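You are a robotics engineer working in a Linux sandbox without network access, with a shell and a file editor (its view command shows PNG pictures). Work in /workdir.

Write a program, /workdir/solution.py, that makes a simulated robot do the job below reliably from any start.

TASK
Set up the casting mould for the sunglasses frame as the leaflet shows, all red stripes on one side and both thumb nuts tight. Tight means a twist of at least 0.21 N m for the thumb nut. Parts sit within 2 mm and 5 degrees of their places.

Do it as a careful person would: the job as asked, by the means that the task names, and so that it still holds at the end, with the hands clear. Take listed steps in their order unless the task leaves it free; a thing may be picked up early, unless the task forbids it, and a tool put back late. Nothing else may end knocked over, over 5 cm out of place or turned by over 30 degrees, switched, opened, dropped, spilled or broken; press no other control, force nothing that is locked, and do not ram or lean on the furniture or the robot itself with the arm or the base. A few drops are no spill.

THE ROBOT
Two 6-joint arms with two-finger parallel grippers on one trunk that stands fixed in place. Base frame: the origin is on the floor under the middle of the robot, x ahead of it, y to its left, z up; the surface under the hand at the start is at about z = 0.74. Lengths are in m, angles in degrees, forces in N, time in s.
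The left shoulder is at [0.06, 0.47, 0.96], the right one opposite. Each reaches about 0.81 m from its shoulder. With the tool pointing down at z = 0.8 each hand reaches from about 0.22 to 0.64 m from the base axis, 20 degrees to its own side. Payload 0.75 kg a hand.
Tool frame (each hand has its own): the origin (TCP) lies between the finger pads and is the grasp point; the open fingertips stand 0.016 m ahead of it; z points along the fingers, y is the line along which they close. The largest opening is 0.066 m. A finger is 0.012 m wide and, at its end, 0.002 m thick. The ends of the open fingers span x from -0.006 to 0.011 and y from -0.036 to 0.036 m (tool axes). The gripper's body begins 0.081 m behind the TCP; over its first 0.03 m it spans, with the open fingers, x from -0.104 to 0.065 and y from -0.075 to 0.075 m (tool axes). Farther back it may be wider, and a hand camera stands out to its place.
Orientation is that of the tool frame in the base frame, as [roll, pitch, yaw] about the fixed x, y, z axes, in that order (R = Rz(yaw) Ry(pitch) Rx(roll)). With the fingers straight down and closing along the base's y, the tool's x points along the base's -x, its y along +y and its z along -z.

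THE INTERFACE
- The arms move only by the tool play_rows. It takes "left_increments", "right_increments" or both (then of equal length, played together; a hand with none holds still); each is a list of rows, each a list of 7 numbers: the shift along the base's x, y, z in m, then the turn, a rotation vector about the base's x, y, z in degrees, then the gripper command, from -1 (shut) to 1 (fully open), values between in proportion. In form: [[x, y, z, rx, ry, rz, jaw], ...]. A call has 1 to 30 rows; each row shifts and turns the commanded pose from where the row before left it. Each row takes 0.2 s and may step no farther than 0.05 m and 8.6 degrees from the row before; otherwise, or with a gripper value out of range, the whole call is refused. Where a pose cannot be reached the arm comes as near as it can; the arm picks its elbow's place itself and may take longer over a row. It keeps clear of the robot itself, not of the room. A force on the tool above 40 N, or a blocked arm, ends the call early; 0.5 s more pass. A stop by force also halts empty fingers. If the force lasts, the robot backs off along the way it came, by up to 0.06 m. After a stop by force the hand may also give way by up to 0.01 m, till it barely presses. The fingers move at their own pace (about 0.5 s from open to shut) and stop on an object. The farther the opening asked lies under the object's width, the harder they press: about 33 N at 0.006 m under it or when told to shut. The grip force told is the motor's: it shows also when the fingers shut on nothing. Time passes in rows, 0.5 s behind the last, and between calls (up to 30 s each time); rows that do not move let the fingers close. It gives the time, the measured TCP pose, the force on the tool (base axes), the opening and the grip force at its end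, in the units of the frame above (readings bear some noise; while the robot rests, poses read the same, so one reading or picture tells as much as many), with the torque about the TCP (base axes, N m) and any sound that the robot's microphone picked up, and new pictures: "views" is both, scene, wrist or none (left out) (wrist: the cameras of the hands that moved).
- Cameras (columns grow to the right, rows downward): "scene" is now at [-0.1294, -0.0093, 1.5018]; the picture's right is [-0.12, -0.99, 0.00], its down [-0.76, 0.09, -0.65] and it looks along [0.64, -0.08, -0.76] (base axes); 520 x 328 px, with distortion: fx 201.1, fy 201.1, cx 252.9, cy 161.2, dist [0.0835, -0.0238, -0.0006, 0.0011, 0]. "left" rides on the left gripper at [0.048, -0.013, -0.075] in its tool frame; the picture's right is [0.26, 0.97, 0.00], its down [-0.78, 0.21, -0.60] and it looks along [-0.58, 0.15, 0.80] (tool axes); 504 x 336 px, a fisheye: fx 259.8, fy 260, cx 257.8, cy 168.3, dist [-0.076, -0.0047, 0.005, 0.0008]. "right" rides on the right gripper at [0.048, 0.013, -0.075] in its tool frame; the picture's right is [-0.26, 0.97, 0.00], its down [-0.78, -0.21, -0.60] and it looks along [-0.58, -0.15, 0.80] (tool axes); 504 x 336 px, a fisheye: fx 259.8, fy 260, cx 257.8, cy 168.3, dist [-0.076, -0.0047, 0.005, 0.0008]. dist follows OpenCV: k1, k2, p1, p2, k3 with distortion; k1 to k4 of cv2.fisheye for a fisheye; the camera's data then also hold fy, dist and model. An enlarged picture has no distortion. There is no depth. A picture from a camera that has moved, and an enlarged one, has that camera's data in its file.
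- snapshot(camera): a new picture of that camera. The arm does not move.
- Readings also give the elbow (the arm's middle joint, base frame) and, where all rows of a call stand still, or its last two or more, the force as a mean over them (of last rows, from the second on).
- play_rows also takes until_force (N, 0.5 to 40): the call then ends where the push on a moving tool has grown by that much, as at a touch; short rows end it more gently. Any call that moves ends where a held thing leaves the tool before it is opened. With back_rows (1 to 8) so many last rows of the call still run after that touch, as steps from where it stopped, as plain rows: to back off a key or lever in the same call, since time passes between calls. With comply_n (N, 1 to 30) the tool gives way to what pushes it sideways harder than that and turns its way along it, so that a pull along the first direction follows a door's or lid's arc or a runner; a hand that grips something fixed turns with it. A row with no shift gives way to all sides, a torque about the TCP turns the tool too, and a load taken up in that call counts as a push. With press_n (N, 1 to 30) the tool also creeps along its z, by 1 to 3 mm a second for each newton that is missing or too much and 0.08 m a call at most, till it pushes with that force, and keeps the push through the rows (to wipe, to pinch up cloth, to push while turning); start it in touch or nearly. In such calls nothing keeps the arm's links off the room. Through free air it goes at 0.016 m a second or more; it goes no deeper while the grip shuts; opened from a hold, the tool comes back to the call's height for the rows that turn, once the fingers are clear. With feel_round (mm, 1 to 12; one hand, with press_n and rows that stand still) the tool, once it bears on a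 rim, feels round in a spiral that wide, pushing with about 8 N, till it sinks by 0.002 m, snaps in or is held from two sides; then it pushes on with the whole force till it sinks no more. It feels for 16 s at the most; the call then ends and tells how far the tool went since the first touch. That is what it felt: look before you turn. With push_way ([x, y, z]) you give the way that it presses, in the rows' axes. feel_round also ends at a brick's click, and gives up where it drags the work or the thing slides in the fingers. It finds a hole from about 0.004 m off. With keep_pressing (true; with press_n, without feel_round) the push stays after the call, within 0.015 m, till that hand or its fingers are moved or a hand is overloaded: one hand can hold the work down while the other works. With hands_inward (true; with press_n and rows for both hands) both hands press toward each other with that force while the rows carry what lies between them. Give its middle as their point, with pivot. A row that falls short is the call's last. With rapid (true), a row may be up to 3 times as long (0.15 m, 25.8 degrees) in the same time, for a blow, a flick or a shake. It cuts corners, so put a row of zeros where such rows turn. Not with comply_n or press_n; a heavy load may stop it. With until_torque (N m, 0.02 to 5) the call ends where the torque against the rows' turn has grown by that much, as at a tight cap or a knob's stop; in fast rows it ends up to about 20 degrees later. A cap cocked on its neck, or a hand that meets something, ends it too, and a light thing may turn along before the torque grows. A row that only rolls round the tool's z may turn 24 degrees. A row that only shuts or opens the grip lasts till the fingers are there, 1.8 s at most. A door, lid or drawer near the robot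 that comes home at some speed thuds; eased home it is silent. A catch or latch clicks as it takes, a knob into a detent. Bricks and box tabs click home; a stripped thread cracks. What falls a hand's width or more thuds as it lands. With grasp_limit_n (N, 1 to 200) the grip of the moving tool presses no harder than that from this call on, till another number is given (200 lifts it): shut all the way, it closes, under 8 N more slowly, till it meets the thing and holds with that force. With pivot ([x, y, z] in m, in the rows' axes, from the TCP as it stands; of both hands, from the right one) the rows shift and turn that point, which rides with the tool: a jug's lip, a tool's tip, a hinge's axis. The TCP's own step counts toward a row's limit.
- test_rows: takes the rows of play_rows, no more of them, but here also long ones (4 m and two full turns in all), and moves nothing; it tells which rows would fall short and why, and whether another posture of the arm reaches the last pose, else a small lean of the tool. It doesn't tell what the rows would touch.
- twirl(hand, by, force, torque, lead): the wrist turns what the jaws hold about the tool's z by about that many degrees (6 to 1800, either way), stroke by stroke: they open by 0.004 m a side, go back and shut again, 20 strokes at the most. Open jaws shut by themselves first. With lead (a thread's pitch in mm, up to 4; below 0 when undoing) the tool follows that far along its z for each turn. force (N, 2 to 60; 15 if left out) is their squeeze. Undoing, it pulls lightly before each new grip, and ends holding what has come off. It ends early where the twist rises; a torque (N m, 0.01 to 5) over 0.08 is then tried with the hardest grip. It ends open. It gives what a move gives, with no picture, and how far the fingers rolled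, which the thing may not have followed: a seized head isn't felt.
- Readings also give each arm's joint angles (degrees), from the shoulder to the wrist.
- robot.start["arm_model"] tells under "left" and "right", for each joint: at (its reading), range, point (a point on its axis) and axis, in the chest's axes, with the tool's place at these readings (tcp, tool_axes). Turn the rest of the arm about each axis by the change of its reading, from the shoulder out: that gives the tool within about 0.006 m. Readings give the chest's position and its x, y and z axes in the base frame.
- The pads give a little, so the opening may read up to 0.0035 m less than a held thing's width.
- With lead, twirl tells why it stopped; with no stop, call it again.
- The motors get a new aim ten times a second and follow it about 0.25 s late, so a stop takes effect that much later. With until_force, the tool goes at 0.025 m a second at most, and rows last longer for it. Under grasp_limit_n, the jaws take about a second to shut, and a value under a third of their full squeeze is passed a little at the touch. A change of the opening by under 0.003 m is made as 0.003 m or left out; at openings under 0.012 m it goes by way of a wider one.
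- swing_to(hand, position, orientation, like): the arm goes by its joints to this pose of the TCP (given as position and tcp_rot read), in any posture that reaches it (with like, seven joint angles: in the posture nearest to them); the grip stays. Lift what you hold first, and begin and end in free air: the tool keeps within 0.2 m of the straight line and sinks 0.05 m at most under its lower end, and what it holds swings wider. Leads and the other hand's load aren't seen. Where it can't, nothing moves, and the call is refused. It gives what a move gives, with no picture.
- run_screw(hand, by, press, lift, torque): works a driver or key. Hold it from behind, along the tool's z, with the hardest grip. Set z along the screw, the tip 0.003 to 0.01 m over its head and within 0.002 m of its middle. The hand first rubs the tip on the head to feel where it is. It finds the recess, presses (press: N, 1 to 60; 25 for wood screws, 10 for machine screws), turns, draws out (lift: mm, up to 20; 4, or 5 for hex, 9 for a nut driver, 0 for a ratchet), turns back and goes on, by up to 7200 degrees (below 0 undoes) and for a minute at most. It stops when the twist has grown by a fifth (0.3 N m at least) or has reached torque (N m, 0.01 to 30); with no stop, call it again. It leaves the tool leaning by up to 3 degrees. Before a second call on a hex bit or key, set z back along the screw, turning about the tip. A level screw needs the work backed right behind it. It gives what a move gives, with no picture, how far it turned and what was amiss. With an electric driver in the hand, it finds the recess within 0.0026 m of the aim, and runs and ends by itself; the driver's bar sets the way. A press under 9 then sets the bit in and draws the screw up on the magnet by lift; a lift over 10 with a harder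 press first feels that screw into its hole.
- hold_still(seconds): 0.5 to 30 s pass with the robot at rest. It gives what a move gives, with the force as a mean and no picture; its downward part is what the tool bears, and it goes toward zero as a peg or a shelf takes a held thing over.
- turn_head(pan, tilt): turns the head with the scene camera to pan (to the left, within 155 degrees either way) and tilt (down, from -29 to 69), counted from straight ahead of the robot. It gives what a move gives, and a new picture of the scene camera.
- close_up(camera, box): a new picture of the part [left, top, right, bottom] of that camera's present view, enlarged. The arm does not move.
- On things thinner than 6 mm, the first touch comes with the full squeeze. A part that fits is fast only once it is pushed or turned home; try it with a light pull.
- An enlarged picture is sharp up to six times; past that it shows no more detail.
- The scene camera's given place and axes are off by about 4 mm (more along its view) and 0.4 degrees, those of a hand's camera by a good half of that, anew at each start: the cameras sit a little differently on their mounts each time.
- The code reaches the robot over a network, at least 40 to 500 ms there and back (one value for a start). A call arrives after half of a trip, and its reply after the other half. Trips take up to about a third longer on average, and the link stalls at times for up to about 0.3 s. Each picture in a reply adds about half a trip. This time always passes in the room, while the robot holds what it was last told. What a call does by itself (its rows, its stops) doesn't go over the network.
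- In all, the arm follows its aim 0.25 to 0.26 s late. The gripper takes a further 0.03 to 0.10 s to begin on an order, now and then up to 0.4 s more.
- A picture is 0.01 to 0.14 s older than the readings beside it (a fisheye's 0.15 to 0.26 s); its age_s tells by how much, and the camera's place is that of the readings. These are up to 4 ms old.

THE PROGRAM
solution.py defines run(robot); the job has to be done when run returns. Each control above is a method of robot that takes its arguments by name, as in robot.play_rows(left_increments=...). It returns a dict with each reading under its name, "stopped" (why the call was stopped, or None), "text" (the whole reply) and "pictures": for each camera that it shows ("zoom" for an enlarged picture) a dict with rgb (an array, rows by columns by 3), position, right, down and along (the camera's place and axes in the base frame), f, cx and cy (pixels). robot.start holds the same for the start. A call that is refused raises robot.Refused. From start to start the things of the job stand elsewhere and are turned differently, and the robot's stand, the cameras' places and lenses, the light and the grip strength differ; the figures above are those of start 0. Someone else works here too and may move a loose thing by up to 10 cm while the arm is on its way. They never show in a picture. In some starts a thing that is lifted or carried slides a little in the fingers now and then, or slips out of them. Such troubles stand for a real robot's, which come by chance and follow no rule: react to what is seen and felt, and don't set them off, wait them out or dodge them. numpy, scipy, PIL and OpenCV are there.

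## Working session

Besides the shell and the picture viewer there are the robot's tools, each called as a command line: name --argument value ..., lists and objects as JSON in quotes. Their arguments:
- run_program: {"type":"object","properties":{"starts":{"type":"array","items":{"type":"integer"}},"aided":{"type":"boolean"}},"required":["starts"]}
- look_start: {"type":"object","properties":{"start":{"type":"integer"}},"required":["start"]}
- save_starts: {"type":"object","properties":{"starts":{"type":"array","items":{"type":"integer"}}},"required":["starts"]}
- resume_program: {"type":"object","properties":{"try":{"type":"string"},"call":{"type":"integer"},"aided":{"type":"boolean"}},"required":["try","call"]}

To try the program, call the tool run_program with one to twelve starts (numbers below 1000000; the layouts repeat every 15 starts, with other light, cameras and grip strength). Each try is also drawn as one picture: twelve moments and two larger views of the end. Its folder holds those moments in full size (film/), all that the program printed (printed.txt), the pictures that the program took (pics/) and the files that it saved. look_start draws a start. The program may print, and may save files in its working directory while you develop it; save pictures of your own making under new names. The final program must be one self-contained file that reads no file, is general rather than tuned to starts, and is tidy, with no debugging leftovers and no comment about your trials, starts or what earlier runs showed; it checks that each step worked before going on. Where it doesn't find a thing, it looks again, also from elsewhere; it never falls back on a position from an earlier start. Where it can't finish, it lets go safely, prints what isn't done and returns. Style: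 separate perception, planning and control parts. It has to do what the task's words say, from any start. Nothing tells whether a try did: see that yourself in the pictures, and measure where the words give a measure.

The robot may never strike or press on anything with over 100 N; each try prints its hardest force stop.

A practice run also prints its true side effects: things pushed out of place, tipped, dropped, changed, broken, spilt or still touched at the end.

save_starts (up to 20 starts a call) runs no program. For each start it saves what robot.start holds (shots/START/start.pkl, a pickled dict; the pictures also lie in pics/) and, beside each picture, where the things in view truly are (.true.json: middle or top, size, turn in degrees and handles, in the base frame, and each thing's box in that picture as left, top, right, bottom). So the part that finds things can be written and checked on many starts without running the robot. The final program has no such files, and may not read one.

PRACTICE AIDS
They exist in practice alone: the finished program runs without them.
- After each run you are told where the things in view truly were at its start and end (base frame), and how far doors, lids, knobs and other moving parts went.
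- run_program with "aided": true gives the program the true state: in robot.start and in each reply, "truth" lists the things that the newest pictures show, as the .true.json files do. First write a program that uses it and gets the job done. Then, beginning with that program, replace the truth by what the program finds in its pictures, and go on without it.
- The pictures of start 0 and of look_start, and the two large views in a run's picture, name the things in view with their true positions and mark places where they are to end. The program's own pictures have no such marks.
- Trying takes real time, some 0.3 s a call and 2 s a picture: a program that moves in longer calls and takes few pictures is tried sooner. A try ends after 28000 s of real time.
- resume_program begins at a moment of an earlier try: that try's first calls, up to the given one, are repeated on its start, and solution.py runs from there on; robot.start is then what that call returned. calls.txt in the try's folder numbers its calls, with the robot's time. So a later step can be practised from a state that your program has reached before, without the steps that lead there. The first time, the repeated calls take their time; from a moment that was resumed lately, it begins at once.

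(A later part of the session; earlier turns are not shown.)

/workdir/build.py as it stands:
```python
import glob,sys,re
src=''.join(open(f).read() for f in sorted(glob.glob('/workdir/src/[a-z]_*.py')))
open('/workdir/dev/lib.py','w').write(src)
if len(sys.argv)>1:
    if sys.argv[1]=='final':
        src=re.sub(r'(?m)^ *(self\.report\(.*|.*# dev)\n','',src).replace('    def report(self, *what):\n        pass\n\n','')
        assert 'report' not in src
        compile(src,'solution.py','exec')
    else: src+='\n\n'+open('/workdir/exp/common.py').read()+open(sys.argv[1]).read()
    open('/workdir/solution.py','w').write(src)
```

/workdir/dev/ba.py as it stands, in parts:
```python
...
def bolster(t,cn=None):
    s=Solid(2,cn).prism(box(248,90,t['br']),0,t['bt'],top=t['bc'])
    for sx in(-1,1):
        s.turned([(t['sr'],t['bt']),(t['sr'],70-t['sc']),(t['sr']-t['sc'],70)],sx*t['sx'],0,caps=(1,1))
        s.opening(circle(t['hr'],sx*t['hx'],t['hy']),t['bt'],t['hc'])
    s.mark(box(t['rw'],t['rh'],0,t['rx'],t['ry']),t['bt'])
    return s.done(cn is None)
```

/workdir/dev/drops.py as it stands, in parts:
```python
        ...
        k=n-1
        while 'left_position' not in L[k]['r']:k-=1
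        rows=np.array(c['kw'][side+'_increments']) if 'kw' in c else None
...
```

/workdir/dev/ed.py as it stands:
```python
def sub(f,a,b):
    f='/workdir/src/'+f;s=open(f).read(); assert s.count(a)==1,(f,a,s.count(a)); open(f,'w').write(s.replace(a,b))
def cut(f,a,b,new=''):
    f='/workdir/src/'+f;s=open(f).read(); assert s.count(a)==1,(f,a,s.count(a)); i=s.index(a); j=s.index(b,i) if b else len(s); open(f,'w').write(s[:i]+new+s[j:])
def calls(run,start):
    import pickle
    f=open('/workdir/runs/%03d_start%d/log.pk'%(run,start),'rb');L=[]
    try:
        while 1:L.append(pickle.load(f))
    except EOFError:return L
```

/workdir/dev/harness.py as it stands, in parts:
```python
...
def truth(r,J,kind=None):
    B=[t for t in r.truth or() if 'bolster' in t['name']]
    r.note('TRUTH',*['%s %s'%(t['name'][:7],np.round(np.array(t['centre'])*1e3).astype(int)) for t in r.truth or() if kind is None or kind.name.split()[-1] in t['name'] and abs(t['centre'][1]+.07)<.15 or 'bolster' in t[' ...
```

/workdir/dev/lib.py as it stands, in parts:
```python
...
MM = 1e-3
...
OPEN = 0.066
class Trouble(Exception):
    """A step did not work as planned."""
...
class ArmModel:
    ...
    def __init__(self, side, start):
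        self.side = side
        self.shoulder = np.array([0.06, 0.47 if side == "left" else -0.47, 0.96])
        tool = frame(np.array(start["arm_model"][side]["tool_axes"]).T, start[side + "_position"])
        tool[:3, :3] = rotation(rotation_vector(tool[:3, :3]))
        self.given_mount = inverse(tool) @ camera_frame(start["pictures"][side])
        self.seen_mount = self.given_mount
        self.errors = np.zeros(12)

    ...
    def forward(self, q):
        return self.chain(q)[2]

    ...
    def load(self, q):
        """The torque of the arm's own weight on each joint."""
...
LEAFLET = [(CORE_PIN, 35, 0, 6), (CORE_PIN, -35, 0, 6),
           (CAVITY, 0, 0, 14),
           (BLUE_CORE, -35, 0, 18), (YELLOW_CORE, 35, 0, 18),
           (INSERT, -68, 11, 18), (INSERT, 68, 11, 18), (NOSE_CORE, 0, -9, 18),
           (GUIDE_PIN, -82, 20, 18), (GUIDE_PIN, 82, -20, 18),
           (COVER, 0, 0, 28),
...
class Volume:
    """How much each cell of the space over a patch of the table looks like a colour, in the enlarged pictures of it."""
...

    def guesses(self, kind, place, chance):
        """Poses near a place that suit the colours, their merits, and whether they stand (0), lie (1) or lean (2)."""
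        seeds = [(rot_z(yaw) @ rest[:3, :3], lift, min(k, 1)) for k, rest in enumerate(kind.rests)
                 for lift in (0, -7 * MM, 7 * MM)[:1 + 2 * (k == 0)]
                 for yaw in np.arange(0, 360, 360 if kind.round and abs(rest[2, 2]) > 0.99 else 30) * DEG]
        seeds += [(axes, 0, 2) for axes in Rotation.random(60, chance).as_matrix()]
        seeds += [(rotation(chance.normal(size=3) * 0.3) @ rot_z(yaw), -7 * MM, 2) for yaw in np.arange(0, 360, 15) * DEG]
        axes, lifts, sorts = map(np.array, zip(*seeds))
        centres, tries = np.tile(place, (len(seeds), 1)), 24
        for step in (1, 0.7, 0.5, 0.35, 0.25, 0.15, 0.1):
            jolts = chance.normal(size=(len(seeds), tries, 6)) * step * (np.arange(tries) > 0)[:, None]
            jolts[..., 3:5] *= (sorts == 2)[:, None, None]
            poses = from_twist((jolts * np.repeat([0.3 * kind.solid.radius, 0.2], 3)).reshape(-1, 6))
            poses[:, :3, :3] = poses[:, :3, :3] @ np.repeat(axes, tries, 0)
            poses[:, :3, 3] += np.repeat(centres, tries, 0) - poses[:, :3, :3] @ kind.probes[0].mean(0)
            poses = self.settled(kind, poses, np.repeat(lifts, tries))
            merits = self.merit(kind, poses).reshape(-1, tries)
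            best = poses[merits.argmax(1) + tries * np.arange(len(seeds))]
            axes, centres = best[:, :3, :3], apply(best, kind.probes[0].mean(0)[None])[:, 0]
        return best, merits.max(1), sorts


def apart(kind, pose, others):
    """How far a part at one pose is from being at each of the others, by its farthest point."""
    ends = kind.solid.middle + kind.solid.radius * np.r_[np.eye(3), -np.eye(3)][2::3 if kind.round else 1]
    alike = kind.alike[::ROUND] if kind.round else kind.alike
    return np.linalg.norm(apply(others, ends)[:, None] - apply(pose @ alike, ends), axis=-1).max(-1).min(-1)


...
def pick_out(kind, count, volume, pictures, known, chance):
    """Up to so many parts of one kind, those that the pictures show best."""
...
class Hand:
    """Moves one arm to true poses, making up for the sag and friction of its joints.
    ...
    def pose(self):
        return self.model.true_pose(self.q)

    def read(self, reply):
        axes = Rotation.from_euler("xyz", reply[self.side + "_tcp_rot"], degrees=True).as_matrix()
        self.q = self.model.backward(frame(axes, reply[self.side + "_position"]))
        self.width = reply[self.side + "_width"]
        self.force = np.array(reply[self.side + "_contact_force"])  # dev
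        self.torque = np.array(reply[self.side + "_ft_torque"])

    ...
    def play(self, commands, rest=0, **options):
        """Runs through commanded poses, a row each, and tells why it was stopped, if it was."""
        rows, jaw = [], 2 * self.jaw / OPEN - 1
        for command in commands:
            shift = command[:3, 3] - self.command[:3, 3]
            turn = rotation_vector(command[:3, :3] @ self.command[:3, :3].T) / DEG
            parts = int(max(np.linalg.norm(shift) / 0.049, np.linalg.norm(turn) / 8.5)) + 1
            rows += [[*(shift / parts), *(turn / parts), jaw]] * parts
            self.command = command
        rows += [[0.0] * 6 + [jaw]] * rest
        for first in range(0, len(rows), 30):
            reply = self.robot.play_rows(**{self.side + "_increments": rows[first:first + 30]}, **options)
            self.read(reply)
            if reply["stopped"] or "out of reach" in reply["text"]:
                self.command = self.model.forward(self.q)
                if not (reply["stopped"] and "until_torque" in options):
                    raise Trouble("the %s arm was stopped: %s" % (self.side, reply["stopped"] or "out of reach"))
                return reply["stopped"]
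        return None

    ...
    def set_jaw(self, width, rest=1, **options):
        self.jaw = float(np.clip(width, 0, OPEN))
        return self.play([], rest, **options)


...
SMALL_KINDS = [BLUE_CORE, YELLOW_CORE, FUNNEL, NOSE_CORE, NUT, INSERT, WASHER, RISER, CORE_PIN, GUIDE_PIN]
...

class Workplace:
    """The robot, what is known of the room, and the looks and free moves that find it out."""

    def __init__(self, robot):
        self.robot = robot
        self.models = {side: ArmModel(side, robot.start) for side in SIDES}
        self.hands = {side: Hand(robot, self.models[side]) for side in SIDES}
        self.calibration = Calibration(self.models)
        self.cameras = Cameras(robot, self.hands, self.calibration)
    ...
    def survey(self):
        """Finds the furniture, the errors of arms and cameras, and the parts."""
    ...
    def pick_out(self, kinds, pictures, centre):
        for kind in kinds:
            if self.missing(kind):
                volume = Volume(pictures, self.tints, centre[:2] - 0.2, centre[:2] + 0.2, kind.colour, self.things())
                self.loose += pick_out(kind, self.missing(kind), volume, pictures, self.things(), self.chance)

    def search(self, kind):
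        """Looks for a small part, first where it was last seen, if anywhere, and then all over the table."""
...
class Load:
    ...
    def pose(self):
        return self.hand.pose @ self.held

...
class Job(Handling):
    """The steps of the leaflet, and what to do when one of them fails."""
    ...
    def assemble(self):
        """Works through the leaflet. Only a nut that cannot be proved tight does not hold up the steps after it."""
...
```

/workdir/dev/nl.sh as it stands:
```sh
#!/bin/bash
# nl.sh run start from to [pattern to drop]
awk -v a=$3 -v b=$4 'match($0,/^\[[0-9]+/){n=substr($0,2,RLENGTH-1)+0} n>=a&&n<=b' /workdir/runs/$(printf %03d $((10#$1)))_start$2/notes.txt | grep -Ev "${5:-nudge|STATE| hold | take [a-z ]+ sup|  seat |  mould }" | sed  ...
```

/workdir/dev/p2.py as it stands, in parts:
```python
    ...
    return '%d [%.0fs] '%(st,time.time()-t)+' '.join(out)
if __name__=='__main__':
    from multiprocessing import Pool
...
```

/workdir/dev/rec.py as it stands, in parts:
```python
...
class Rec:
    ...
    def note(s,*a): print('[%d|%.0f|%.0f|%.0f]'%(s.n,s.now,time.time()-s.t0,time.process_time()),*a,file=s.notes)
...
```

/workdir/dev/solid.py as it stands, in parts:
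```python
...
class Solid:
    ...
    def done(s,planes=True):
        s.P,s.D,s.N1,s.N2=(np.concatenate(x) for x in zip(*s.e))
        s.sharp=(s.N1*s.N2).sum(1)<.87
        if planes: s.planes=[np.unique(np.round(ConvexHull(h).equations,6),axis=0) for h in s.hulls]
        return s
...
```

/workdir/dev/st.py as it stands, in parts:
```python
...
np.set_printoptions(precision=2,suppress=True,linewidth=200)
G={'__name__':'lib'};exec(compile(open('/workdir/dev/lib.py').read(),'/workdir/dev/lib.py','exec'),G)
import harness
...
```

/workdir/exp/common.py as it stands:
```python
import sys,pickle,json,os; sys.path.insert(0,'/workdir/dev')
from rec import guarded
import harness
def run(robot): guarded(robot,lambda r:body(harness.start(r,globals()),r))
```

```bash
cd /workdir/dev && cat > sv.py <<'EOF'
# replay a survey from the log and repeat the small-part detection with old and new guesses
from st import *
from ed import calls
import sys,time,inspect,re
cv2.setNumThreads(1)
src=open('/workdir/dev/lib.py').read()
OLD={'__name__':'lib'}
a=src.index('    def guesses(self');b=src.index('def apart(')
import textwrap
old=textwrap.dedent(re.sub(r'(?m)^.*-7 \* MM, 2\) for yaw.*\n','',src[a:b]));NS=dict(G);exec(old,NS);old_guesses=NS['guesses'];new_guesses=Volume.guesses
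def go(a):
    run,start=a;L=calls(run,start)
    def dec(r):
        r=dict(r)
        if r.get('pictures'): r['pictures']={k:{**p,'rgb':cv2.imdecode(p['rgb'],1) if p['rgb'].ndim<3 else p['rgb']} for k,p in r['pictures'].items()}
        return r
    class Rp(R):
        k=0;start=dec(L[0]['r'])
        def __getattr__(s,name):
            def f(**kw):
                s.k+=1
                while L[s.k]['name']!=name:
                    if name=='play_rows': s.k-=1; return dec(next(c for c in L[s.k::-1] if 'left_position' in c['r'])['r'])
                    s.k+=1
                return dec(L[s.k]['r'])
            return f
    J=Job(Rp());keep={}
    W=G['Workplace'];o=W.pick_out
    def po(s,kinds,pictures,centre): keep.update(p=pictures,c=centre)
    W.pick_out=po;J.survey();W.pick_out=o
    plates=list(J.loose);res={}
    for name,g in (('old',old_guesses),('new',new_guesses)):
        Volume.guesses=g;J.loose=list(plates);J.chance=np.random.default_rng(3);t0=time.time()
        J.pick_out(SMALL_KINDS,keep['p'],keep['c']);res[name]=J.loose[3:];res[name+'t']=time.time()-t0
    out=['%d n %d %d t %.0f %.0f'%(start,len(res['old']),len(res['new']),res['oldt'],res['newt'])]
    for t in res['old']+res['new']:
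        oth=[u for u in (res['new'] if t in res['old'] else res['old']) if u.kind is t.kind]
        d=apart(t.kind,t.pose,np.array([u.pose for u in oth])).min() if oth else 1
        if d>1.5*MM: out.append('   %s %s d %.1f at %s axis %s'%('old' if t in res['old'] else 'new',t.kind.name,d/MM,t.middle/MM,t.pose[:3,2]))
    return '\n'.join(out)
if __name__=='__main__':
    from multiprocessing import Pool
    for r in Pool(2,maxtasksperchild=1).imap(go,[(34,s) for s in (105,107,109,110,112,114)]+[(35,s) for s in (115,117,118,106,108,111)]+[(32,23),(32,26),(32,29)]): print(r,flush=True)
EOF
time python3 sv.py 2>&1 | tail -50
```

```text
Still running in the background as job /tmp/bash_jobs.1000/d485fb3a7784 (pid 10192).
```

```bash
cat /tmp/bash_jobs.1000/d485fb3a7784/stdout | cut -c1-170; tail -5 /tmp/bash_jobs.1000/d485fb3a7784/stderr
```

```text
105 n 16 16 t 43 45
107 n 16 16 t 38 42
109 n 16 16 t 43 43
110 n 16 16 t 41 44
112 n 16 16 t 44 45
114 n 16 16 t 39 42
115 n 16 16 t 38 38
117 n 16 16 t 39 40
118 n 16 16 t 44 44
106 n 16 16 t 43 44
   old core pin d 2.3 at [ 482.6920948  -506.91127624  752.23814046] axis [0.05984269 0.74648309 0.66270796]
   new core pin d 2.3 at [ 483.61391373 -506.68340814  752.10085581] axis [-0.03338731  0.73534203  0.67687325]
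108 n 16 16 t 47 48
111 n 16 16 t 39 41
23 n 16 16 t 42 41
26 n 16 16 t 40 41
   old hinge insert d 5.8 at [ 591.56021892 -510.32012155  751.04902622] axis [-0.20513319  0.16394515  0.96490536]
   new hinge insert d 5.8 at [ 589.68012402 -508.5581152   750.62471784] axis [-5.38045858e-08  2.36058211e-09  1.00000000e+00]
29 n 15 15 t 42 45

real	14m34.957s
user	26m50.825s
sys	0m10.004s
```

```bash
cd /workdir; dev/nl.sh 035 108 440 668 "sight_mould|nudge" 2>&1 | cut -c1-150 | head -120
```

```text
441 fit pinch mm [0.08 0.65 0.54] deg [0.05 -0.05 -0.24] sup 0.74 n 231
451 pinch [-0.51 -0.68 0.19] [0.15 -0.6 -0.31]
455 fit check_hold mm [-0.06 0.05 -0.29] deg [0.1 -0.55 -0.02] sup 0.77 n 121
455 fit check_hold mm [-0.01 0.07 -0.38] deg [0.14 -0.55 0.] sup 0.77 n 122
455 fit check_hold mm [-0.03 0.04 -0.35] deg [0.14 -0.54 0.24] sup 0.78 n 124
455 carry 5 hinge insert
455 replan hinge insert right cost 0.97 w10 final True lean 31>31 q [42. 60. 48. 28. 53. 118.] end [488. 25. 758.]
461 fit check_hold mm [-0.07 -0.03 0.08] deg [0.07 -0.02 -0.17] sup 0.70 n 122
461 fit check_hold mm [-0.09 -0.04 0.12] deg [0.05 -0.03 -0.19] sup 0.70 n 122
468 near [0.59 -0.14 2.43] [0.14 -0.22 -0.13]
469 sink [0.58 -0.69 4.03] [0.04 -0.39 -0.13]
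470 bear 0.7 3 [0.73 0.41 3.27] [0.44 -0.29 -0.18]
471 bear 1.3 3 [0.31 -0.24 1.51] [-0.06 -0.31 0.02]
472 sink [0.49 0.38 0.94] [0.24 -0.21 -0.22]
473 home [0.01 0.41 0.71] [0.13 -0.04 0.18]
479 fit measure mm [0.23 0.63 1.69] deg [-1.03 -6.09 0.63] sup 0.70 n 217
479 seat hinge insert side 2.4 high 1.2..2.1 lean 6.2 sup 0.70 n 217 2
484 fit measure mm [-0.58 0.5 1.38] deg [1.07 -4.06 0.25] sup 0.56 n 405
484 seat hinge insert side 2.2 high 1.0..1.7 lean 4.2 sup 0.56 n 405 4
487 fit measure mm [0.03 0.24 1.34] deg [0.16 -5.62 0.47] sup 0.60 n 601
487 seat hinge insert side 2.2 high 0.9..1.6 lean 5.6 sup 0.60 n 601 6
490 fit measure mm [0. 0.25 1.29] deg [0.32 -5.62 0.37] sup 0.62 n 793
490 seat hinge insert side 2.2 high 0.9..1.6 lean 5.6 sup 0.62 n 793 8
490 TROUBLE the hinge insert does not sit right
490 step 5 hinge insert
490 STATE 490
492 plan hinge insert right cost 2.34 w10 final True lean 29>35 q [41. 59. 54. 35. 49. 110.] end [487. 26. 758.]
496 fit pinch mm [0.22 -0.79 0.64] deg [-0.56 1.97 0.31] sup 0.73 n 218
503 pinch [-1.28 -0.53 -0.3] [-0.49 0.39 -0.11]
506 centre [-0.26 -0.85 0.42] [-3.97 4.81 0.01]
507 centre [-0.24 -0.63 -0.07] [-3.88 4.72 0.06]
508 centre [-0.25 -0.55 -0.08] [-4. 4.54 0.34]
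509 centre [-0.26 -0.55 -0.08] [-3.98 4.72 0.15]
515 fit measure mm [0.01 -0.21 -0.23] deg [-4.16 -0.47 -0.66] sup 0.67 n 201
515 seat hinge insert side 1.4 high -0.7..0.2 lean 4.2 sup 0.67 n 201 2
520 fit measure mm [-0.14 -0.41 -0.07] deg [-4.65 -0.12 -0.71] sup 0.68 n 390
520 seat hinge insert side 1.4 high -0.6..0.3 lean 4.7 sup 0.68 n 390 4
523 fit measure mm [-0.13 -0.48 -0.06] deg [-4.78 -0.14 -0.63] sup 0.69 n 574
523 seat hinge insert side 1.4 high -0.6..0.4 lean 4.8 sup 0.69 n 574 6
526 fit measure mm [-0.02 -0.52 0.01] deg [-4.97 -0.42 -0.45] sup 0.69 n 758
526 seat hinge insert side 1.4 high -0.5..0.5 lean 5.0 sup 0.69 n 758 8
526 TROUBLE the hinge insert does not sit right
526 step 5 hinge insert
526 STATE 526
528 plan hinge insert left cost 2.15 w10 final True lean 21>20 q [-42. 57. 51. -16. 59. 57.] end [486. 26. 758.]
532 fit pinch mm [0.78 -0.15 1.2] deg [-0.32 -0.49 0.18] sup 0.77 n 214
539 pinch [-0.05 -0.94 1.12] [0.31 0.33 -0.1]
542 centre [-0.39 1.54 -1.07] [2.37 2.7 -0.01]
543 centre [0.21 0.28 -1.18] [2.07 2.42 -0.02]
549 fit measure mm [-0.03 -0.19 0.09] deg [-2.31 -0.6 -0.2] sup 0.77 n 207
549 seat hinge insert side 0.8 high -0.2..0.3 lean 2.4 sup 0.77 n 207 2
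552 fit measure mm [0.08 -0.2 -0.1] deg [-2.38 -0.6 -0.27] sup 0.73 n 388
552 seat hinge insert side 0.7 high -0.4..0.1 lean 2.5 sup 0.73 n 388 4
555 fit measure mm [0.13 -0.18 -0.18] deg [-2.32 -0.56 -0.31] sup 0.72 n 566
555 seat hinge insert side 0.7 high -0.4..0.0 lean 2.4 sup 0.72 n 566 6
558 fit measure mm [-0.08 -0.28 -0.17] deg [-2.57 -0.03 -0.53] sup 0.72 n 747
558 seat hinge insert side 0.7 high -0.4..0.1 lean 2.6 sup 0.72 n 747 8
558 step 6 hinge insert
558 STATE 558
558 plan hinge insert right cost 0.69 w10 final True lean 0>0 q [40. 52. 59. 0. 69. 128.] end [484. -111. 758.]
562 fit pinch mm [0.33 1.42 -0.18] deg [-0.18 -0.3 -0.62] sup 0.36 n 297
562 TROUBLE the hinge insert is not where it was
562 step 6 hinge insert
562 STATE 562
578 plan hinge insert right cost 5.49 w10 final False lean 0>0 q [-7. 29. 113. 0. 39. 11.] end [450. -516. 743.]
581 fit pinch mm [-0.32 0.07 0.36] deg [-1.75 -2.27 -0.53] sup 0.68 n 300
588 pinch [-0.4 -0.29 0.83] [-0.01 -0.01 0.06]
592 fit check_hold mm [-1.7 -0.13 1.19] deg [-0.39 -1.55 0.06] sup 0.73 n 207
592 fit check_hold mm [-1.78 -0.17 1.35] deg [-0.25 -1.74 0.2] sup 0.73 n 207
592 fit check_hold mm [-1.76 -0.16 1.3] deg [-0.27 -1.69 0.12] sup 0.73 n 207
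592 carry 6 hinge insert
592 replan hinge insert right cost 4.47 w10 final False lean 92>2 q [-7. 29. 112. 0. 41. 11.] end [450. -516. 743.]
597 fit check_hold mm [-0.11 -0.02 0.18] deg [0.27 -0.33 0.07] sup 0.69 n 208
597 fit check_hold mm [-0.12 -0.03 0.2] deg [0.28 -0.36 0.08] sup 0.69 n 208
605 step 6 hinge insert
605 STATE 605
605 plan hinge insert right cost 3.58 w10 final False lean 45>45 q [15. 41. 103. -44. 67. 142.] end [440. -512. 740.]
608 fit pinch mm [-0.38 0.43 -0.27] deg [-2.16 -0.84 0.52] sup 0.76 n 297
616 pinch [-0.62 0.01 0.45] [0.06 0.55 -0.02]
620 fit check_hold mm [-0.91 -0.15 0.74] deg [-0.76 0.62 -1.14] sup 0.69 n 188
620 fit check_hold mm [-0.96 -0.15 0.84] deg [-0.77 0.77 -1.09] sup 0.70 n 188
620 fit check_hold mm [-0.95 -0.15 0.82] deg [-0.83 0.73 -1.12] sup 0.70 n 188
620 carry 6 hinge insert
620 replan hinge insert right cost 2.51 w10 final False lean 45>45 q [11. 47. 89. -32. 80. 146.] end [440. -512. 740.]
623 fit check_hold mm [-0.04 -0.05 0.14] deg [-0.19 0.08 0.11] sup 0.72 n 190
623 fit check_hold mm [-0.05 -0.05 0.17] deg [-0.21 0.11 0.1] sup 0.73 n 188
631 step 6 hinge insert
631 STATE 631
631 plan hinge insert right cost 0.68 w10 final True lean 0>0 q [40. 52. 59. 0. 69. 128.] end [484. -111. 758.]
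634 fit pinch mm [1.58 1.71 0.56] deg [-0.24 0.21 -0.11] sup 0.75 n 297
641 pinch [-1.21 0.17 0.68] [0.35 0.33 -0.04]
645 fit check_hold mm [-0.94 -0.03 -0.08] deg [0.06 -0.21 0.01] sup 0.73 n 142
645 fit check_hold mm [-0.96 -0.04 -0.04] deg [0.06 -0.2 0.01] sup 0.73 n 142
645 fit check_hold mm [-0.96 -0.03 -0.04] deg [0.32 -0.2 0.14] sup 0.73 n 142
645 carry 6 hinge insert
645 replan hinge insert right cost 0.69 w10 final True lean 0>0 q [40. 52. 59. 1. 69. 128.] end [484. -111. 758.]
650 fit check_hold mm [0.06 0.08 0.36] deg [0.12 -0.05 -0.02] sup 0.76 n 144
650 fit check_hold mm [0.02 0.07 0.43] deg [0.11 -0.03 -0.01] sup 0.76 n 144
656 near [-0.21 -0.12 2.12] [0.16 -0.15 -0.03]
657 sink [1.29 0.49 4.53] [0.16 -0.35 -0.03]
658 bear 0.7 3 [-0.62 -0.49 2.5] [-0.16 0.24 0.07]
659 sink [-0.28 -0.44 1.5] [-0.15 0.14 -0.03]
660 bear 0.6 4 [-0.38 -0.44 0.7] [-0.15 0.14 -0.23]
661 home [0.13 -0.41 0.2] [-0.15 0.14 -0.03]
667 fit measure mm [-0.26 0.34 0.25] deg [0.02 -0.69 0.48] sup 0.78 n 208
667 seat hinge insert side 0.7 high 0.2..0.3 lean 0.7 sup 0.78 n 208 2
667 step 7 nose core
667 STATE 667
667 plan nose core right cost 0.72 w20 final True lean 10>10 q [44. 55. 54. 8. 65. -51.] end [465. -42. 758.]
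```

```bash
cd /workdir && cat > exp/drop.py <<'EOF'
def body(J,r):
    import json
    cfg=json.load(open('/workdir/exp/drop.json'));done=[]
    sweep=Hand.sweep;kind=globals()[cfg['kind']]
    def sweep_(s,*goals,rest=0):
        if not done and J.load and J.load.thing.kind is kind and J.load.hand is s and sys._getframe(2).f_code.co_name=='insert':
            done.append(r.n);path=np.array([s.q,*goals]);L=np.r_[0,np.cumsum(np.linalg.norm(np.diff([s.model.forward(q)[:3,3] for q in path],axis=0),axis=1))]
            at=cfg['at']*L[-1];q=np.array([np.interp(at,L,path[:,k]) for k in range(6)])
            sweep(s,*path[1:][L[1:]<at],q);r.note('DROP at',J.load.pose[:3,3],'bolster',J.bolster.pose[:3,3]);s.set_jaw(OPEN,rest=4);s.width=0.0
            raise Trouble('forced drop')
        return sweep(s,*goals,rest=rest)
    Hand.sweep=sweep_
    adv=Job.advance
    class End(BaseException): pass
    def advance(s,step):
        if done and (r.n>done[0]+cfg['calls'] or LEAFLET.index(step)>cfg['until']): raise End()
        adv(s,step)
    Job.advance=advance
    try: J.assemble()
    except Trouble as t: r.note('FAILED',t)
    except End: r.note('END')
    harness.truth(r,J)
EOF
echo '{"kind":"COVER","at":0.8,"calls":260,"until":10}' > exp/drop.json; echo /workdir/runs/035_start115/state_0480.pk > exp/from.txt; python3 build.py exp/drop.py; sed -n 478,483p runs/035_start115/calls.txt | cut -c1-120; cat dev/rec.py | head -70
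```

```text
478 926.1 s play_rows
479 926.2 s snapshot
480 926.3 s close_up
481 928.4 s play_rows
482 929.4 s play_rows
483 932.0 s play_rows
import pickle,time,traceback,numpy as np,cv2,os,sys
def packed(r):
    r=dict(r);r.pop('truth',None)
    if r.get('pictures'): r['pictures']={k:{**p,'rgb':cv2.imencode('.jpg',p['rgb'],[1,96,cv2.IMWRITE_JPEG_SAMPLING_FACTOR,cv2.IMWRITE_JPEG_SAMPLING_FACTOR_444])[1]} for k,p in r['pictures'].items()}
    return r
class Rec:
    """records every call of the robot"""
    def __init__(s,robot):
        s._r=robot;s.start=robot.start;s.Refused=robot.Refused;s.tag='';s.t0=time.time();s.notes=open('notes.txt','w',buffering=1);s.now=robot.start.get('time',0)
        s.f=open('log.pk','wb');s.n=0;s.last=dict(name='start',tag='',r=packed(robot.start));s.truth=robot.start.get('truth');s.all_truth={}
    def note(s,*a): print('[%d|%.0f|%.0f|%.0f]'%(s.n,s.now,time.time()-s.t0,time.process_time()),*a,file=s.notes)
    def mark(s,**kw): s.last.update(kw)
    def show(s,name,im): cv2.imwrite('dbg_%04d_%s.jpg'%(s.n,name),im[...,::-1],[1,88])
    def flush(s): pickle.dump(s.last,s.f);s.f.flush()
    def __getattr__(s,name):
        def f(**kw):
            r=getattr(s._r,name)(**kw);s.now=r.get('time',s.now);s.flush();s.n+=1;s.truth=r.get('truth') or s.truth
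            for t in r.get('truth') or (): s.all_truth[t['name'],tuple(t['centre'])]=t
            s.last=dict(name=name,tag=s.tag,kw=kw,r=packed(r),wall=time.time()-s.t0)
            if r.get('stopped'): s.note('STOPPED',name,r['stopped'])
            snd=[l for l in r['text'].split('\n') if 'sound' in l or 'heard' in l]
            if snd: s.note('SOUND',snd)
            return r
        return f
def guarded(robot,body):
    np.set_printoptions(precision=2,suppress=True,linewidth=200);cv2.setNumThreads(1)
    r=Rec(robot);r.note(os.getcwd())
    try: body(r)
    except BaseException: r.note('FAIL',' < '.join('%s:%d'%(f.name,f.lineno) for f in traceback.extract_tb(sys.exc_info()[2])[:1:-1]),repr(sys.exc_info()[1]))
    finally: r.note('end RSS',__import__('resource').getrusage(0).ru_maxrss//1024);r.flush()
```

```bash
cd /workdir && python3 - <<'EOF'
s=open('exp/drop.py').read()
s=s.replace("""            raise Trouble('forced drop')
""","""            r.snapshot(camera='scene');r.note('AFTER',*[(t['name'],t['centre'],t.get('yaw'),t.get('tilt')) for t in r.truth or() if abs(t['centre'][1]+.05)<.25])
            raise Trouble('forced drop')
""")
open('exp/drop.py','w').write(s)
EOF
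python3 build.py exp/drop.py
```

```text
(no output)
```

resume_program --try "035_start115" --call 480 --aided true

```text
start 115: the program ran to its end; ended at 1445 s after 290 calls; force stops 0; side effects: none; picture: runs/036_start115/film.png
truly, at the start (base frame, m): cavity plate middle [0.362, 0.192, 0.766], turned -69.0 degrees; cover plate middle [0.453, 0.226, 0.765], turned -69.0 degrees; clamp bar middle [0.528, 0.254, 0.763], turned -69.0 degrees; blue lens core middle [0.365, -0.472, 0.763], turned -145.0 degrees; yellow lens core middle [0.39, -0.323, 0.763], turned -173.0 degrees; nose core middle [0.357, -0.375, 0.763], turned -90.0 degrees; hinge insert middle [0.414, -0.273, 0.756], turned -90.0 degrees; guide pin middle [0.472, -0.244, 0.751], turned 59.0 degrees; thick washer middle [0.471, -0.283, 0.761], turned -90.0 degrees; vent riser middle [0.583, -0.329, 0.762], turned 85.0 degrees; hinge insert middle [0.436, -0.509, 0.751], turned -174.0 degrees; guide pin middle [0.363, -0.244, 0.751], turned -15.0 degrees; core pin middle [0.414, -0.478, 0.759], turned -90.0 degrees; thick washer middle [0.471, -0.339, 0.761], turned -90.0 degrees; vent riser middle [0.517, -0.509, 0.762], turned 80.0 degrees; pouring funnel middle [0.596, -0.285, 0.752], turned 152.0 degrees
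truly, at the end (base frame, m): cavity plate middle [0.401, -0.094, 0.761], turned -92.0 degrees; cover plate middle [0.401, -0.094, 0.774], turned -92.0 degrees; clamp bar middle [0.528, 0.254, 0.763], turned -69.0 degrees; blue lens core middle [0.402, -0.06, 0.769], turned -92.0 degrees; yellow lens core middle [0.4, -0.128, 0.769], turned -91.0 degrees; nose core middle [0.392, -0.094, 0.769], turned -92.0 degrees; hinge insert middle [0.415, -0.027, 0.769], turned 88.0 degrees; guide pin middle [0.424, -0.013, 0.769], turned -90.0 degrees; core pin middle [0.4, -0.129, 0.76], turned -50.0 degrees; thick washer middle [0.471, -0.283, 0.761], turned -90.0 degrees; vent riser middle [0.583, -0.329, 0.762], turned 85.0 degrees; hinge insert middle [0.41, -0.162, 0.77], turned 89.0 degrees; guide pin middle [0.378, -0.176, 0.769], turned 1.0 degrees; core pin middle [0.403, -0.059, 0.76], turned 96.0 degrees; thick washer middle [0.471, -0.339, 0.761], turned -90.0 degrees; vent riser middle [0.517, -0.509, 0.762], turned 80.0 degrees
Setback: the guide pin does not go into its place.
Setback: the guide pin does not go into its place.
Setback: forced drop.
```

```bash
cd /workdir; dev/nl.sh 036 115 480 800 "sight_mould|nudge|STATE|check_hold|sink|measure" 2>&1 | cut -c1-330 | head -90
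```

```text
480 RESUMED /workdir/runs/035_start115/state_0480.pk
480 step 7 nose core
497 plan nose core right cost 2.24 w20 final True lean 21>10 q [45. 37. 89. 11. 47. 134.] end [392. -94. 758.]
500 fit pinch mm [0.07 -0.37 -0.14] deg [-0.57 -0.06 0.49] sup 0.72 n 272
507 pinch [0.55 0.6 0.46] [0.4 -0.24 0.04]
511 carry 7 nose core
511 replan nose core right cost 1.04 w20 final True lean 11>11 q [45. 36. 91. 11. 44. 133.] end [392. -94. 758.]
523 near [-0.2 0.34 1.59] [0.72 -0.49 -0.13]
527 bear 0.7 3 [-1.66 -1.51 0.71] [0.07 -0.03 -0.13]
528 home [-0.27 -0.49 0.43] [0.15 -0.23 -0.07]
529 centre [-0.33 -0.53 0.43] [0.15 -0.23 -0.17]
530 centre [-0.33 -0.53 0.43] [0.15 -0.23 -0.17]
531 centre [-0.33 -0.43 0.43] [0.15 -0.23 -0.17]
537 seat nose core side 0.3 high 0.2..0.3 lean 0.2 sup 0.74 n 269 2
537 TRUTH blue le [403 -60 769] yellow [400 -129 769] nose co [393 -94 769] core pi [400 -129 760] core pi [403 -59 760]
537 step 8 guide pin
537 plan guide pin right cost 0.69 w6 final True lean 10>10 q [48. 53. 59. 9. 61. 140.] end [424. -13. 758.]
540 fit pinch mm [0.23 0.36 -0.31] deg [-0.08 -0.32 0.92] sup 0.64 n 174
545 pinch [-0.73 0.38 0.01] [0.13 0.04 -0.04]
549 carry 8 guide pin
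549 replan guide pin right cost 0.64 w6 final True lean 10>10 q [48. 52. 60. 8. 60. 140.] end [424. -13. 758.]
561 near [0.75 -1.38 2.44] [-0.03 -0.37 -0.22]
563 bear 0.7 3 [0.61 0.48 9.47] [0.47 -0.41 -0.1]
564 bear 1.3 3 [0.2 0.73 9.25] [0.58 -0.22 0.03]
565 bear 0.7 7 [-0.19 0.68 9.05] [0.49 -0.21 -0.07]
565 TROUBLE the guide pin does not go into its place
565 carry 8 guide pin
568 replan guide pin right cost 1.13 w6 final True lean 10>10 q [48. 53. 59. 8. 61. 140.] end [424. -13. 758.]
581 near [0.47 -0.87 3.58] [-0.06 -0.33 -0.41]
583 bear 0.7 3 [-1.25 -1.31 3.43] [-0.32 0.19 0.1]
585 home [-0.28 -0.13 -0.37] [-0.42 0.2 0.11]
591 seat guide pin side 0.5 high 0.1..0.2 lean 1.3 sup 0.77 n 116 2
591 TRUTH guide p [424 -13 769] core pi [403 -59 760]
591 step 9 guide pin
591 plan guide pin right cost 0.62 w6 final True lean 5>5 q [44. 30. 103. -4. 44. -127.] end [379. -176. 758.]
596 fit pinch mm [-0.19 0.39 -0.14] deg [0.01 -0.31 -0.82] sup 0.66 n 176
602 pinch [-0.5 0.69 -0.1] [0.26 -0.03 -0.21]
606 carry 9 guide pin
606 replan guide pin right cost 0.60 w6 final True lean 5>5 q [44. 30. 103. -4. 44. -127.] end [379. -176. 758.]
614 near [-0.35 -0.17 3.44] [-0.21 -0.03 0.15]
616 bear 0.7 3 [1.22 1.36 10.16] [-0.02 -0.24 -0.13]
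617 bear 1.3 3 [0.73 0.2 10.24] [-0.3 -0.01 0.05]
618 bear 0.7 7 [0.74 0.18 10.22] [-0.29 0.18 -0.16]
618 TROUBLE the guide pin does not go into its place
618 carry 9 guide pin
621 replan guide pin right cost 0.60 w6 final True lean 5>5 q [44. 33. 97. -4. 53. -52.] end [379. -175. 758.]
633 near [-0.48 0.04 2.61] [-0.12 0.37 0.05]
635 bear 0.7 3 [-1.18 1.09 8.01] [-0.25 0.56 0.14]
636 bear 1.3 3 [-1.61 0.8 6.4] [-0.4 0.83 0.21]
638 home [-1. 0.31 -0.07] [-0.68 0.79 -0.08]
639 centre [-0.61 0.48 -0.17] [-0.68 0.79 -0.08]
640 centre [-0.6 0.48 -0.07] [-0.68 0.79 0.02]
641 centre [-0.6 0.48 -0.17] [-0.68 0.79 0.02]
642 centre [-0.6 0.48 -0.17] [-0.68 0.79 0.02]
648 seat guide pin side 0.5 high -0.2..-0.1 lean 0.7 sup 0.76 n 115 2
648 TRUTH guide p [424 -13 769] core pi [400 -129 760] guide p [378 -176 769]
648 step 10 cover plate
653 seat guide pin side 0.4 high -0.1..-0.0 lean 0.5 sup 0.78 n 102 2
653 TRUTH guide p [424 -13 769] core pi [400 -129 760] guide p [378 -176 769]
655 seat nose core side 0.5 high -0.3..-0.1 lean 0.6 sup 0.79 n 235 2
655 TRUTH blue le [402 -60 769] yellow [400 -128 769] nose co [392 -94 769] core pi [400 -129 760]
657 seat hinge insert side 0.8 high 2.5..2.6 lean 0.5 sup 0.76 n 171 2
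657 TRUTH hinge i [415 -27 769] hinge i [410 -162 770]
659 seat yellow lens core side 0.7 high -0.2..0.3 lean 0.6 sup 0.76 n 600 2
659 TRUTH blue le [402 -60 769] yellow [400 -128 769] nose co [392 -94 769] core pi [400 -129 760]
662 seat hinge insert side 0.7 high 0.9..1.0 lean 0.5 sup 0.74 n 355 4
662 TRUTH hinge i [415 -27 769] hinge i [410 -162 770]
667 seat guide pin side 0.6 high -1.1..-0.9 lean 1.3 sup 0.64 n 72 2
667 TRUTH guide p [424 -13 769] core pi [400 -129 760] guide p [378 -176 769]
669 seat hinge insert side 0.9 high 0.2..0.7 lean 2.3 sup 0.68 n 186 2
669 TRUTH hinge i [415 -27 769] hinge i [410 -162 770]
671 seat blue lens core side 0.3 high -0.6..-0.1 lean 0.5 sup 0.66 n 585 2
671 TRUTH blue le [402 -60 769] yellow [400 -128 769] nose co [392 -94 769] core pi [400 -129 760] core pi [403 -59 760]
674 seat hinge insert side 1.1 high -0.1..0.5 lean 2.8 sup 0.68 n 370 4
674 TRUTH hinge i [415 -27 769] hinge i [410 -162 770]
677 seat hinge insert side 1.1 high -0.2..0.5 lean 3.0 sup 0.53 n 552 6
677 TRUTH hinge i [415 -27 769] hinge i [410 -162 770]
680 seat hinge insert side 1.0 high -0.1..0.5 lean 2.9 sup 0.56 n 736 8
680 TRUTH hinge i [415 -27 769] hinge i [410 -162 770]
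680 plan cover plate left cost 1.22 w60 final True lean 30>30 q [-52. 59. 52. -28. 48. -128.] end [401. -94. 768.]
683 fit pinch mm [2.01 -0.12 -0.9] deg [0.29 -0.27 -0.48] sup 0.77 n 3568
688 pinch [-0.47 1.01 -0.82] [0.1 -0.06 0.22]
692 carry 10 cover plate
692 replan cover plate left cost 0.86 w60 final True lean 30>30 q [-52. 59. 52. -28. 49. -128.] end [402. -93. 768.]
693 DROP at [0.38 -0.03 0.84] bolster [0.4 -0.09 0.74]
695 AFTER ('cavity plate', [0.401, -0.094, 0.761], -92.0, 0) ('cover plate', [0.337, -0.02, 0.754], -92.0, 16) ('blue lens core', [0.402, -0.06, 0.769], -92.0, 0) ('yello
695 TROUBLE forced drop
695 carry 10 cover plate
706 fit search_plate mm [0.01 9.09 -3.39] deg [17.45 0. 0.07] sup 0.74 n 6528
712 seat guide pin side 0.5 high -0.6..-0.6 lean 0.7 sup 0.69 n 102 2
```

```bash
cd /workdir/dev && cat > bias.py <<'EOF'
import re,sys,numpy as np,glob,collections
np.set_printoptions(precision=2,suppress=True,linewidth=200)
D=collections.defaultdict(list);NG=collections.defaultdict(list)
for run in sys.argv[1:]:
  for d in sorted(glob.glob('/workdir/runs/%03d_start*'%int(run))):
    idx=None
    for l in open(d+'/notes.txt'):
        m=re.search(r'\] +carry +(\d+) (.*)',l)
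        if m: idx=(int(m[1]),m[2][:8]);ev=[];continue
        m=re.search(r'replan .*? (left|right) cost',l)
        if m: side=m[1]
        m=re.search(r'\] +(near|sink|bear|home) .*?\[(.*?)\]',l)
        if m and idx:
            e=np.array(m[2].split(),float);ev.append((m[1],e))
            if m[1]=='home':
                tot=e[:2].copy()
                for (k,a),(k2,_) in zip(ev[1:],ev[2:]):
                    if k2 in('sink','home'): tot+=.3*a[:2]
                D[idx,side].append(tot)
        if idx and 'not go into' in l: NG[idx,side].append([e[:2] for k,e in ev[1:]])
for k in sorted(D):
    a=np.array(D[k]);print(k,len(a),'mean',a.mean(0),'sd',a.std(0),'nogo',len(NG[k]))
for k in sorted(NG):
    if 'guide' in k[0][1]:
        for x in NG[k]: print(k,*x)
EOF
python3 bias.py 30 31 32 34 35 36
```

```text
((0, 'core pin'), 'right') 31 mean [-0.1  -0.05] sd [0.57 0.54] nogo 1
((1, 'core pin'), 'right') 31 mean [ 0.06 -0.47] sd [0.82 0.6 ] nogo 4
((2, 'cavity p'), 'left') 29 mean [-0.55  0.49] sd [1.03 1.58] nogo 1
((3, 'blue len'), 'right') 31 mean [-0.01 -0.38] sd [0.67 0.71] nogo 1
((4, 'yellow l'), 'right') 31 mean [-0.05 -0.29] sd [0.59 0.52] nogo 3
((5, 'hinge in'), 'right') 31 mean [ 0.16 -0.39] sd [0.65 0.76] nogo 6
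((6, 'hinge in'), 'right') 30 mean [ 0.14 -0.16] sd [0.68 0.6 ] nogo 0
((7, 'nose cor'), 'right') 28 mean [-0.03 -0.29] sd [0.63 0.9 ] nogo 0
((8, 'guide pi'), 'left') 1 mean [-1.02  1.04] sd [0. 0.] nogo 0
((8, 'guide pi'), 'right') 28 mean [-0.11 -0.74] sd [0.91 0.75] nogo 12
((9, 'guide pi'), 'right') 29 mean [-0.58 -0.38] sd [0.68 0.56] nogo 8
((10, 'cover pl'), 'left') 30 mean [0.23 0.05] sd [0.54 0.81] nogo 0
((10, 'cover pl'), 'right') 1 mean [-1.82  1.39] sd [0. 0.] nogo 0
((11, 'clamp ba'), 'left') 25 mean [-0.2 -0.1] sd [1.39 1.73] nogo 1
((11, 'clamp ba'), 'right') 1 mean [-0.51 -3.05] sd [0. 0.] nogo 1
((12, 'washer'), 'right') 27 mean [ 0.32 -0.23] sd [1.02 0.97] nogo 0
((13, 'washer'), 'right') 27 mean [ 0.04 -0.05] sd [0.8  0.58] nogo 1
((14, 'thumb nu'), 'right') 28 mean [-0.07 -0.47] sd [0.68 1.03] nogo 1
((15, 'thumb nu'), 'right') 26 mean [-0.06 -0.3 ] sd [0.73 0.59] nogo 1
((16, 'funnel'), 'right') 26 mean [ 0.06 -0.59] sd [0.78 0.83] nogo 2
((17, 'riser'), 'right') 26 mean [ 0.11 -0.66] sd [0.77 0.77] nogo 1
((18, 'riser'), 'right') 25 mean [-0.21 -0.41] sd [0.68 0.72] nogo 5
((8, 'guide pi'), 'right') [-1.07 -0.56] [-0.45  0.76] [-0.57 -0.26] [-2.07 -0.25]
((8, 'guide pi'), 'right') [1.29 0.96] [0.48 0.3 ] [0.43 0.37] [ 0.21 -1.33]
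((8, 'guide pi'), 'right') [-2.14 -1.48] [-0.34 -0.26] [-0.56 -0.57] [-0.67 -0.47]
((8, 'guide pi'), 'right') [-0.56 -0.52] [-1.8 -1.2] [-0.65  0.08] [-1.15 -1.25]
((8, 'guide pi'), 'right') [0.01 0.21] [-0.68 -1.05] [0.08 0.46] [0.02 0.21]
((8, 'guide pi'), 'right') [-0.02  0.47] [0.03 0.36] [-0.76 -0.39] [-0.52 -0.08]
((8, 'guide pi'), 'right') [-0.05  0.71] [-0.05  0.56] [-0.11  0.51] [-0.61 -0.25]
((8, 'guide pi'), 'right') [1.25 0.97] [1.94 1.52] [ 1.53 -0.09] [ 1.18 -0.38]
((8, 'guide pi'), 'right') [1.25 1.28] [1.48 1.83] [0.84 1.14] [1.01 1.33]
((8, 'guide pi'), 'right') [1.69 2.54] [1.07 1.98] [-0.1   0.93] [0.1  1.18]
((8, 'guide pi'), 'right') [0.28 0.99] [0.64 1.34] [0.53 0.93] [0.09 0.53]
((8, 'guide pi'), 'right') [1.15 0.39] [0.61 0.48] [0.2  0.73] [-0.19  0.68]
((9, 'guide pi'), 'right') [ 1.03 -0.28] [ 0.25 -0.96] [-0.52 -0.57] [-0.45 -0.01]
((9, 'guide pi'), 'right') [-0.75 -0.77] [-1.34 -1.36] [-1.33 -1.31] [-1.7  -1.44]
((9, 'guide pi'), 'right') [0.47 0.61] [ 0.14 -0.01] [-0.09 -0.13] [-0.45 -0.63]
((9, 'guide pi'), 'right') [ 1.03 -0.1 ] [ 0.89 -0.01] [ 0.42 -0.63] [ 0.19 -0.4 ]
((9, 'guide pi'), 'right') [0.73 0.02] [ 0.22 -0.65] [-0.34 -1.43] [-0.18 -1.27]
((9, 'guide pi'), 'right') [0.9  0.84] [ 0.4  -0.27] [ 0.45 -0.58] [ 1.   -0.57]
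((9, 'guide pi'), 'right') [ 0.37 -0.64] [ 0.44 -0.55] [ 0.72 -0.36] [ 0.57 -0.45]
((9, 'guide pi'), 'right') [0.92 1.3 ] [1.22 1.36] [0.73 0.2 ] [0.74 0.18]
```

```bash
cd /workdir/dev && cat > bias2.py <<'EOF'
import re,sys,numpy as np,glob,collections
np.set_printoptions(precision=2,suppress=True,linewidth=200)
S=[]
for run in sys.argv[1:]:
  for d in sorted(glob.glob('/workdir/runs/%03d_start*'%int(run))):
    idx=None;seq=[];S.append(seq)
    for l in open(d+'/notes.txt'):
        m=re.search(r'\] +carry +(\d+) (.*)',l)
        if m: idx=int(m[1]);ev=[];continue
        m=re.search(r'replan .*? (left|right) cost.* q \[(.*?)\]',l)
        if m: side=m[1];q=np.radians(np.array(m[2].split(),float))
        m=re.search(r'\] +(near|sink|bear|home) .*?\[(.*?)\]',l)
        if m and idx is not None:
            e=np.array(m[2].split(),float);ev.append((m[1],e))
            if m[1]=='home' and side=='right' and idx not in(2,10,11):
                tot=e[:2].copy()
                for (k,a),(k2,_) in zip(ev[1:],ev[2:]):
                    if k2 in('sink','home'): tot+=.3*a[:2]
                seq.append((idx,tot,q))
A=np.array([t for s in S for _,t,_ in s]);print('all',A.mean(0),'rms',np.sqrt((A**2).mean(0)),'sd',A.std(0))
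for g in (.15,.25,.4):
    R=[]
    for s in S:
        b=np.zeros(2)
        for i,t,q in s: R.append(t-b);b=b+g*(t-b)
    print(g,np.sqrt((np.array(R)**2).mean(0)))
# in the tool's frame
Y=np.array([q[0]-q[5]-q[3]*np.cos(q[4]) for s in S for _,_,q in s])
for sg in (1,):
    T=np.c_[A[:,0]*np.cos(Y)+A[:,1]*np.sin(Y),-A[:,0]*np.sin(Y)+A[:,1]*np.cos(Y)];print('tool',T.mean(0),T.std(0))
EOF
python3 bias2.py 30 31 32 34 35
```

```text
all [-0.01 -0.36] rms [0.76 0.83] sd [0.76 0.75]
0.15 [0.68 0.75]
0.25 [0.69 0.76]
0.4 [0.71 0.79]
tool [0.17 0.26] [0.8  0.72]
```

```bash
cd /workdir && ls runs/036_start115/state_*; tail -3 runs/036_start115/calls.txt; head -3 runs/036_start115/calls.txt; echo '{"kind":"COVER","at":0.65,"calls":260,"until":10}' > exp/drop.json; echo /workdir/runs/036_start115/state_0648.pk > exp/from.txt
```

```text
runs/036_start115/state_0480.pk
runs/036_start115/state_0537.pk
runs/036_start115/state_0591.pk
runs/036_start115/state_0648.pk
runs/036_start115/state_0770.pk
768 1444.9 s play_rows
769 1445.0 s snapshot
770 1445.1 s close_up
1 3.4 s play_rows
2 5.3 s play_rows
3 6.4 s turn_head
```

resume_program --try "036_start115" --call 648 --aided true

```text
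start 115: the program ran to its end; ended at 1479 s after 139 calls; force stops 0; side effects: none; picture: runs/037_start115/film.png
truly, at the start (base frame, m): cavity plate middle [0.362, 0.192, 0.766], turned -69.0 degrees; cover plate middle [0.453, 0.226, 0.765], turned -69.0 degrees; clamp bar middle [0.528, 0.254, 0.763], turned -69.0 degrees; blue lens core middle [0.365, -0.472, 0.763], turned -145.0 degrees; yellow lens core middle [0.39, -0.323, 0.763], turned -173.0 degrees; nose core middle [0.357, -0.375, 0.763], turned -90.0 degrees; hinge insert middle [0.414, -0.273, 0.756], turned -90.0 degrees; guide pin middle [0.472, -0.244, 0.751], turned 59.0 degrees; thick washer middle [0.471, -0.283, 0.761], turned -90.0 degrees; vent riser middle [0.583, -0.329, 0.762], turned 85.0 degrees; hinge insert middle [0.436, -0.509, 0.751], turned -174.0 degrees; guide pin middle [0.363, -0.244, 0.751], turned -15.0 degrees; core pin middle [0.414, -0.478, 0.759], turned -90.0 degrees; thick washer middle [0.471, -0.339, 0.761], turned -90.0 degrees; vent riser middle [0.517, -0.509, 0.762], turned 80.0 degrees; pouring funnel middle [0.596, -0.285, 0.752], turned 152.0 degrees
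truly, at the end (base frame, m): cavity plate middle [0.401, -0.093, 0.761], turned -92.0 degrees; cover plate middle [0.401, -0.093, 0.774], turned -92.0 degrees; clamp bar middle [0.528, 0.254, 0.763], turned -69.0 degrees; blue lens core middle [0.402, -0.059, 0.769], turned -92.0 degrees; yellow lens core middle [0.4, -0.128, 0.769], turned -91.0 degrees; nose core middle [0.392, -0.093, 0.769], turned -92.0 degrees; hinge insert middle [0.414, -0.026, 0.769], turned 88.0 degrees; guide pin middle [0.423, -0.012, 0.769], turned -91.0 degrees; core pin middle [0.4, -0.129, 0.76], turned -50.0 degrees; thick washer middle [0.471, -0.283, 0.761], turned -90.0 degrees; vent riser middle [0.583, -0.329, 0.762], turned 85.0 degrees; hinge insert middle [0.41, -0.161, 0.77], turned 89.0 degrees; guide pin middle [0.378, -0.175, 0.769], turned 1.0 degrees; core pin middle [0.402, -0.059, 0.76], turned 96.0 degrees; thick washer middle [0.471, -0.339, 0.761], turned -90.0 degrees; vent riser middle [0.517, -0.509, 0.762], turned 80.0 degrees
Setback: forced drop.
```

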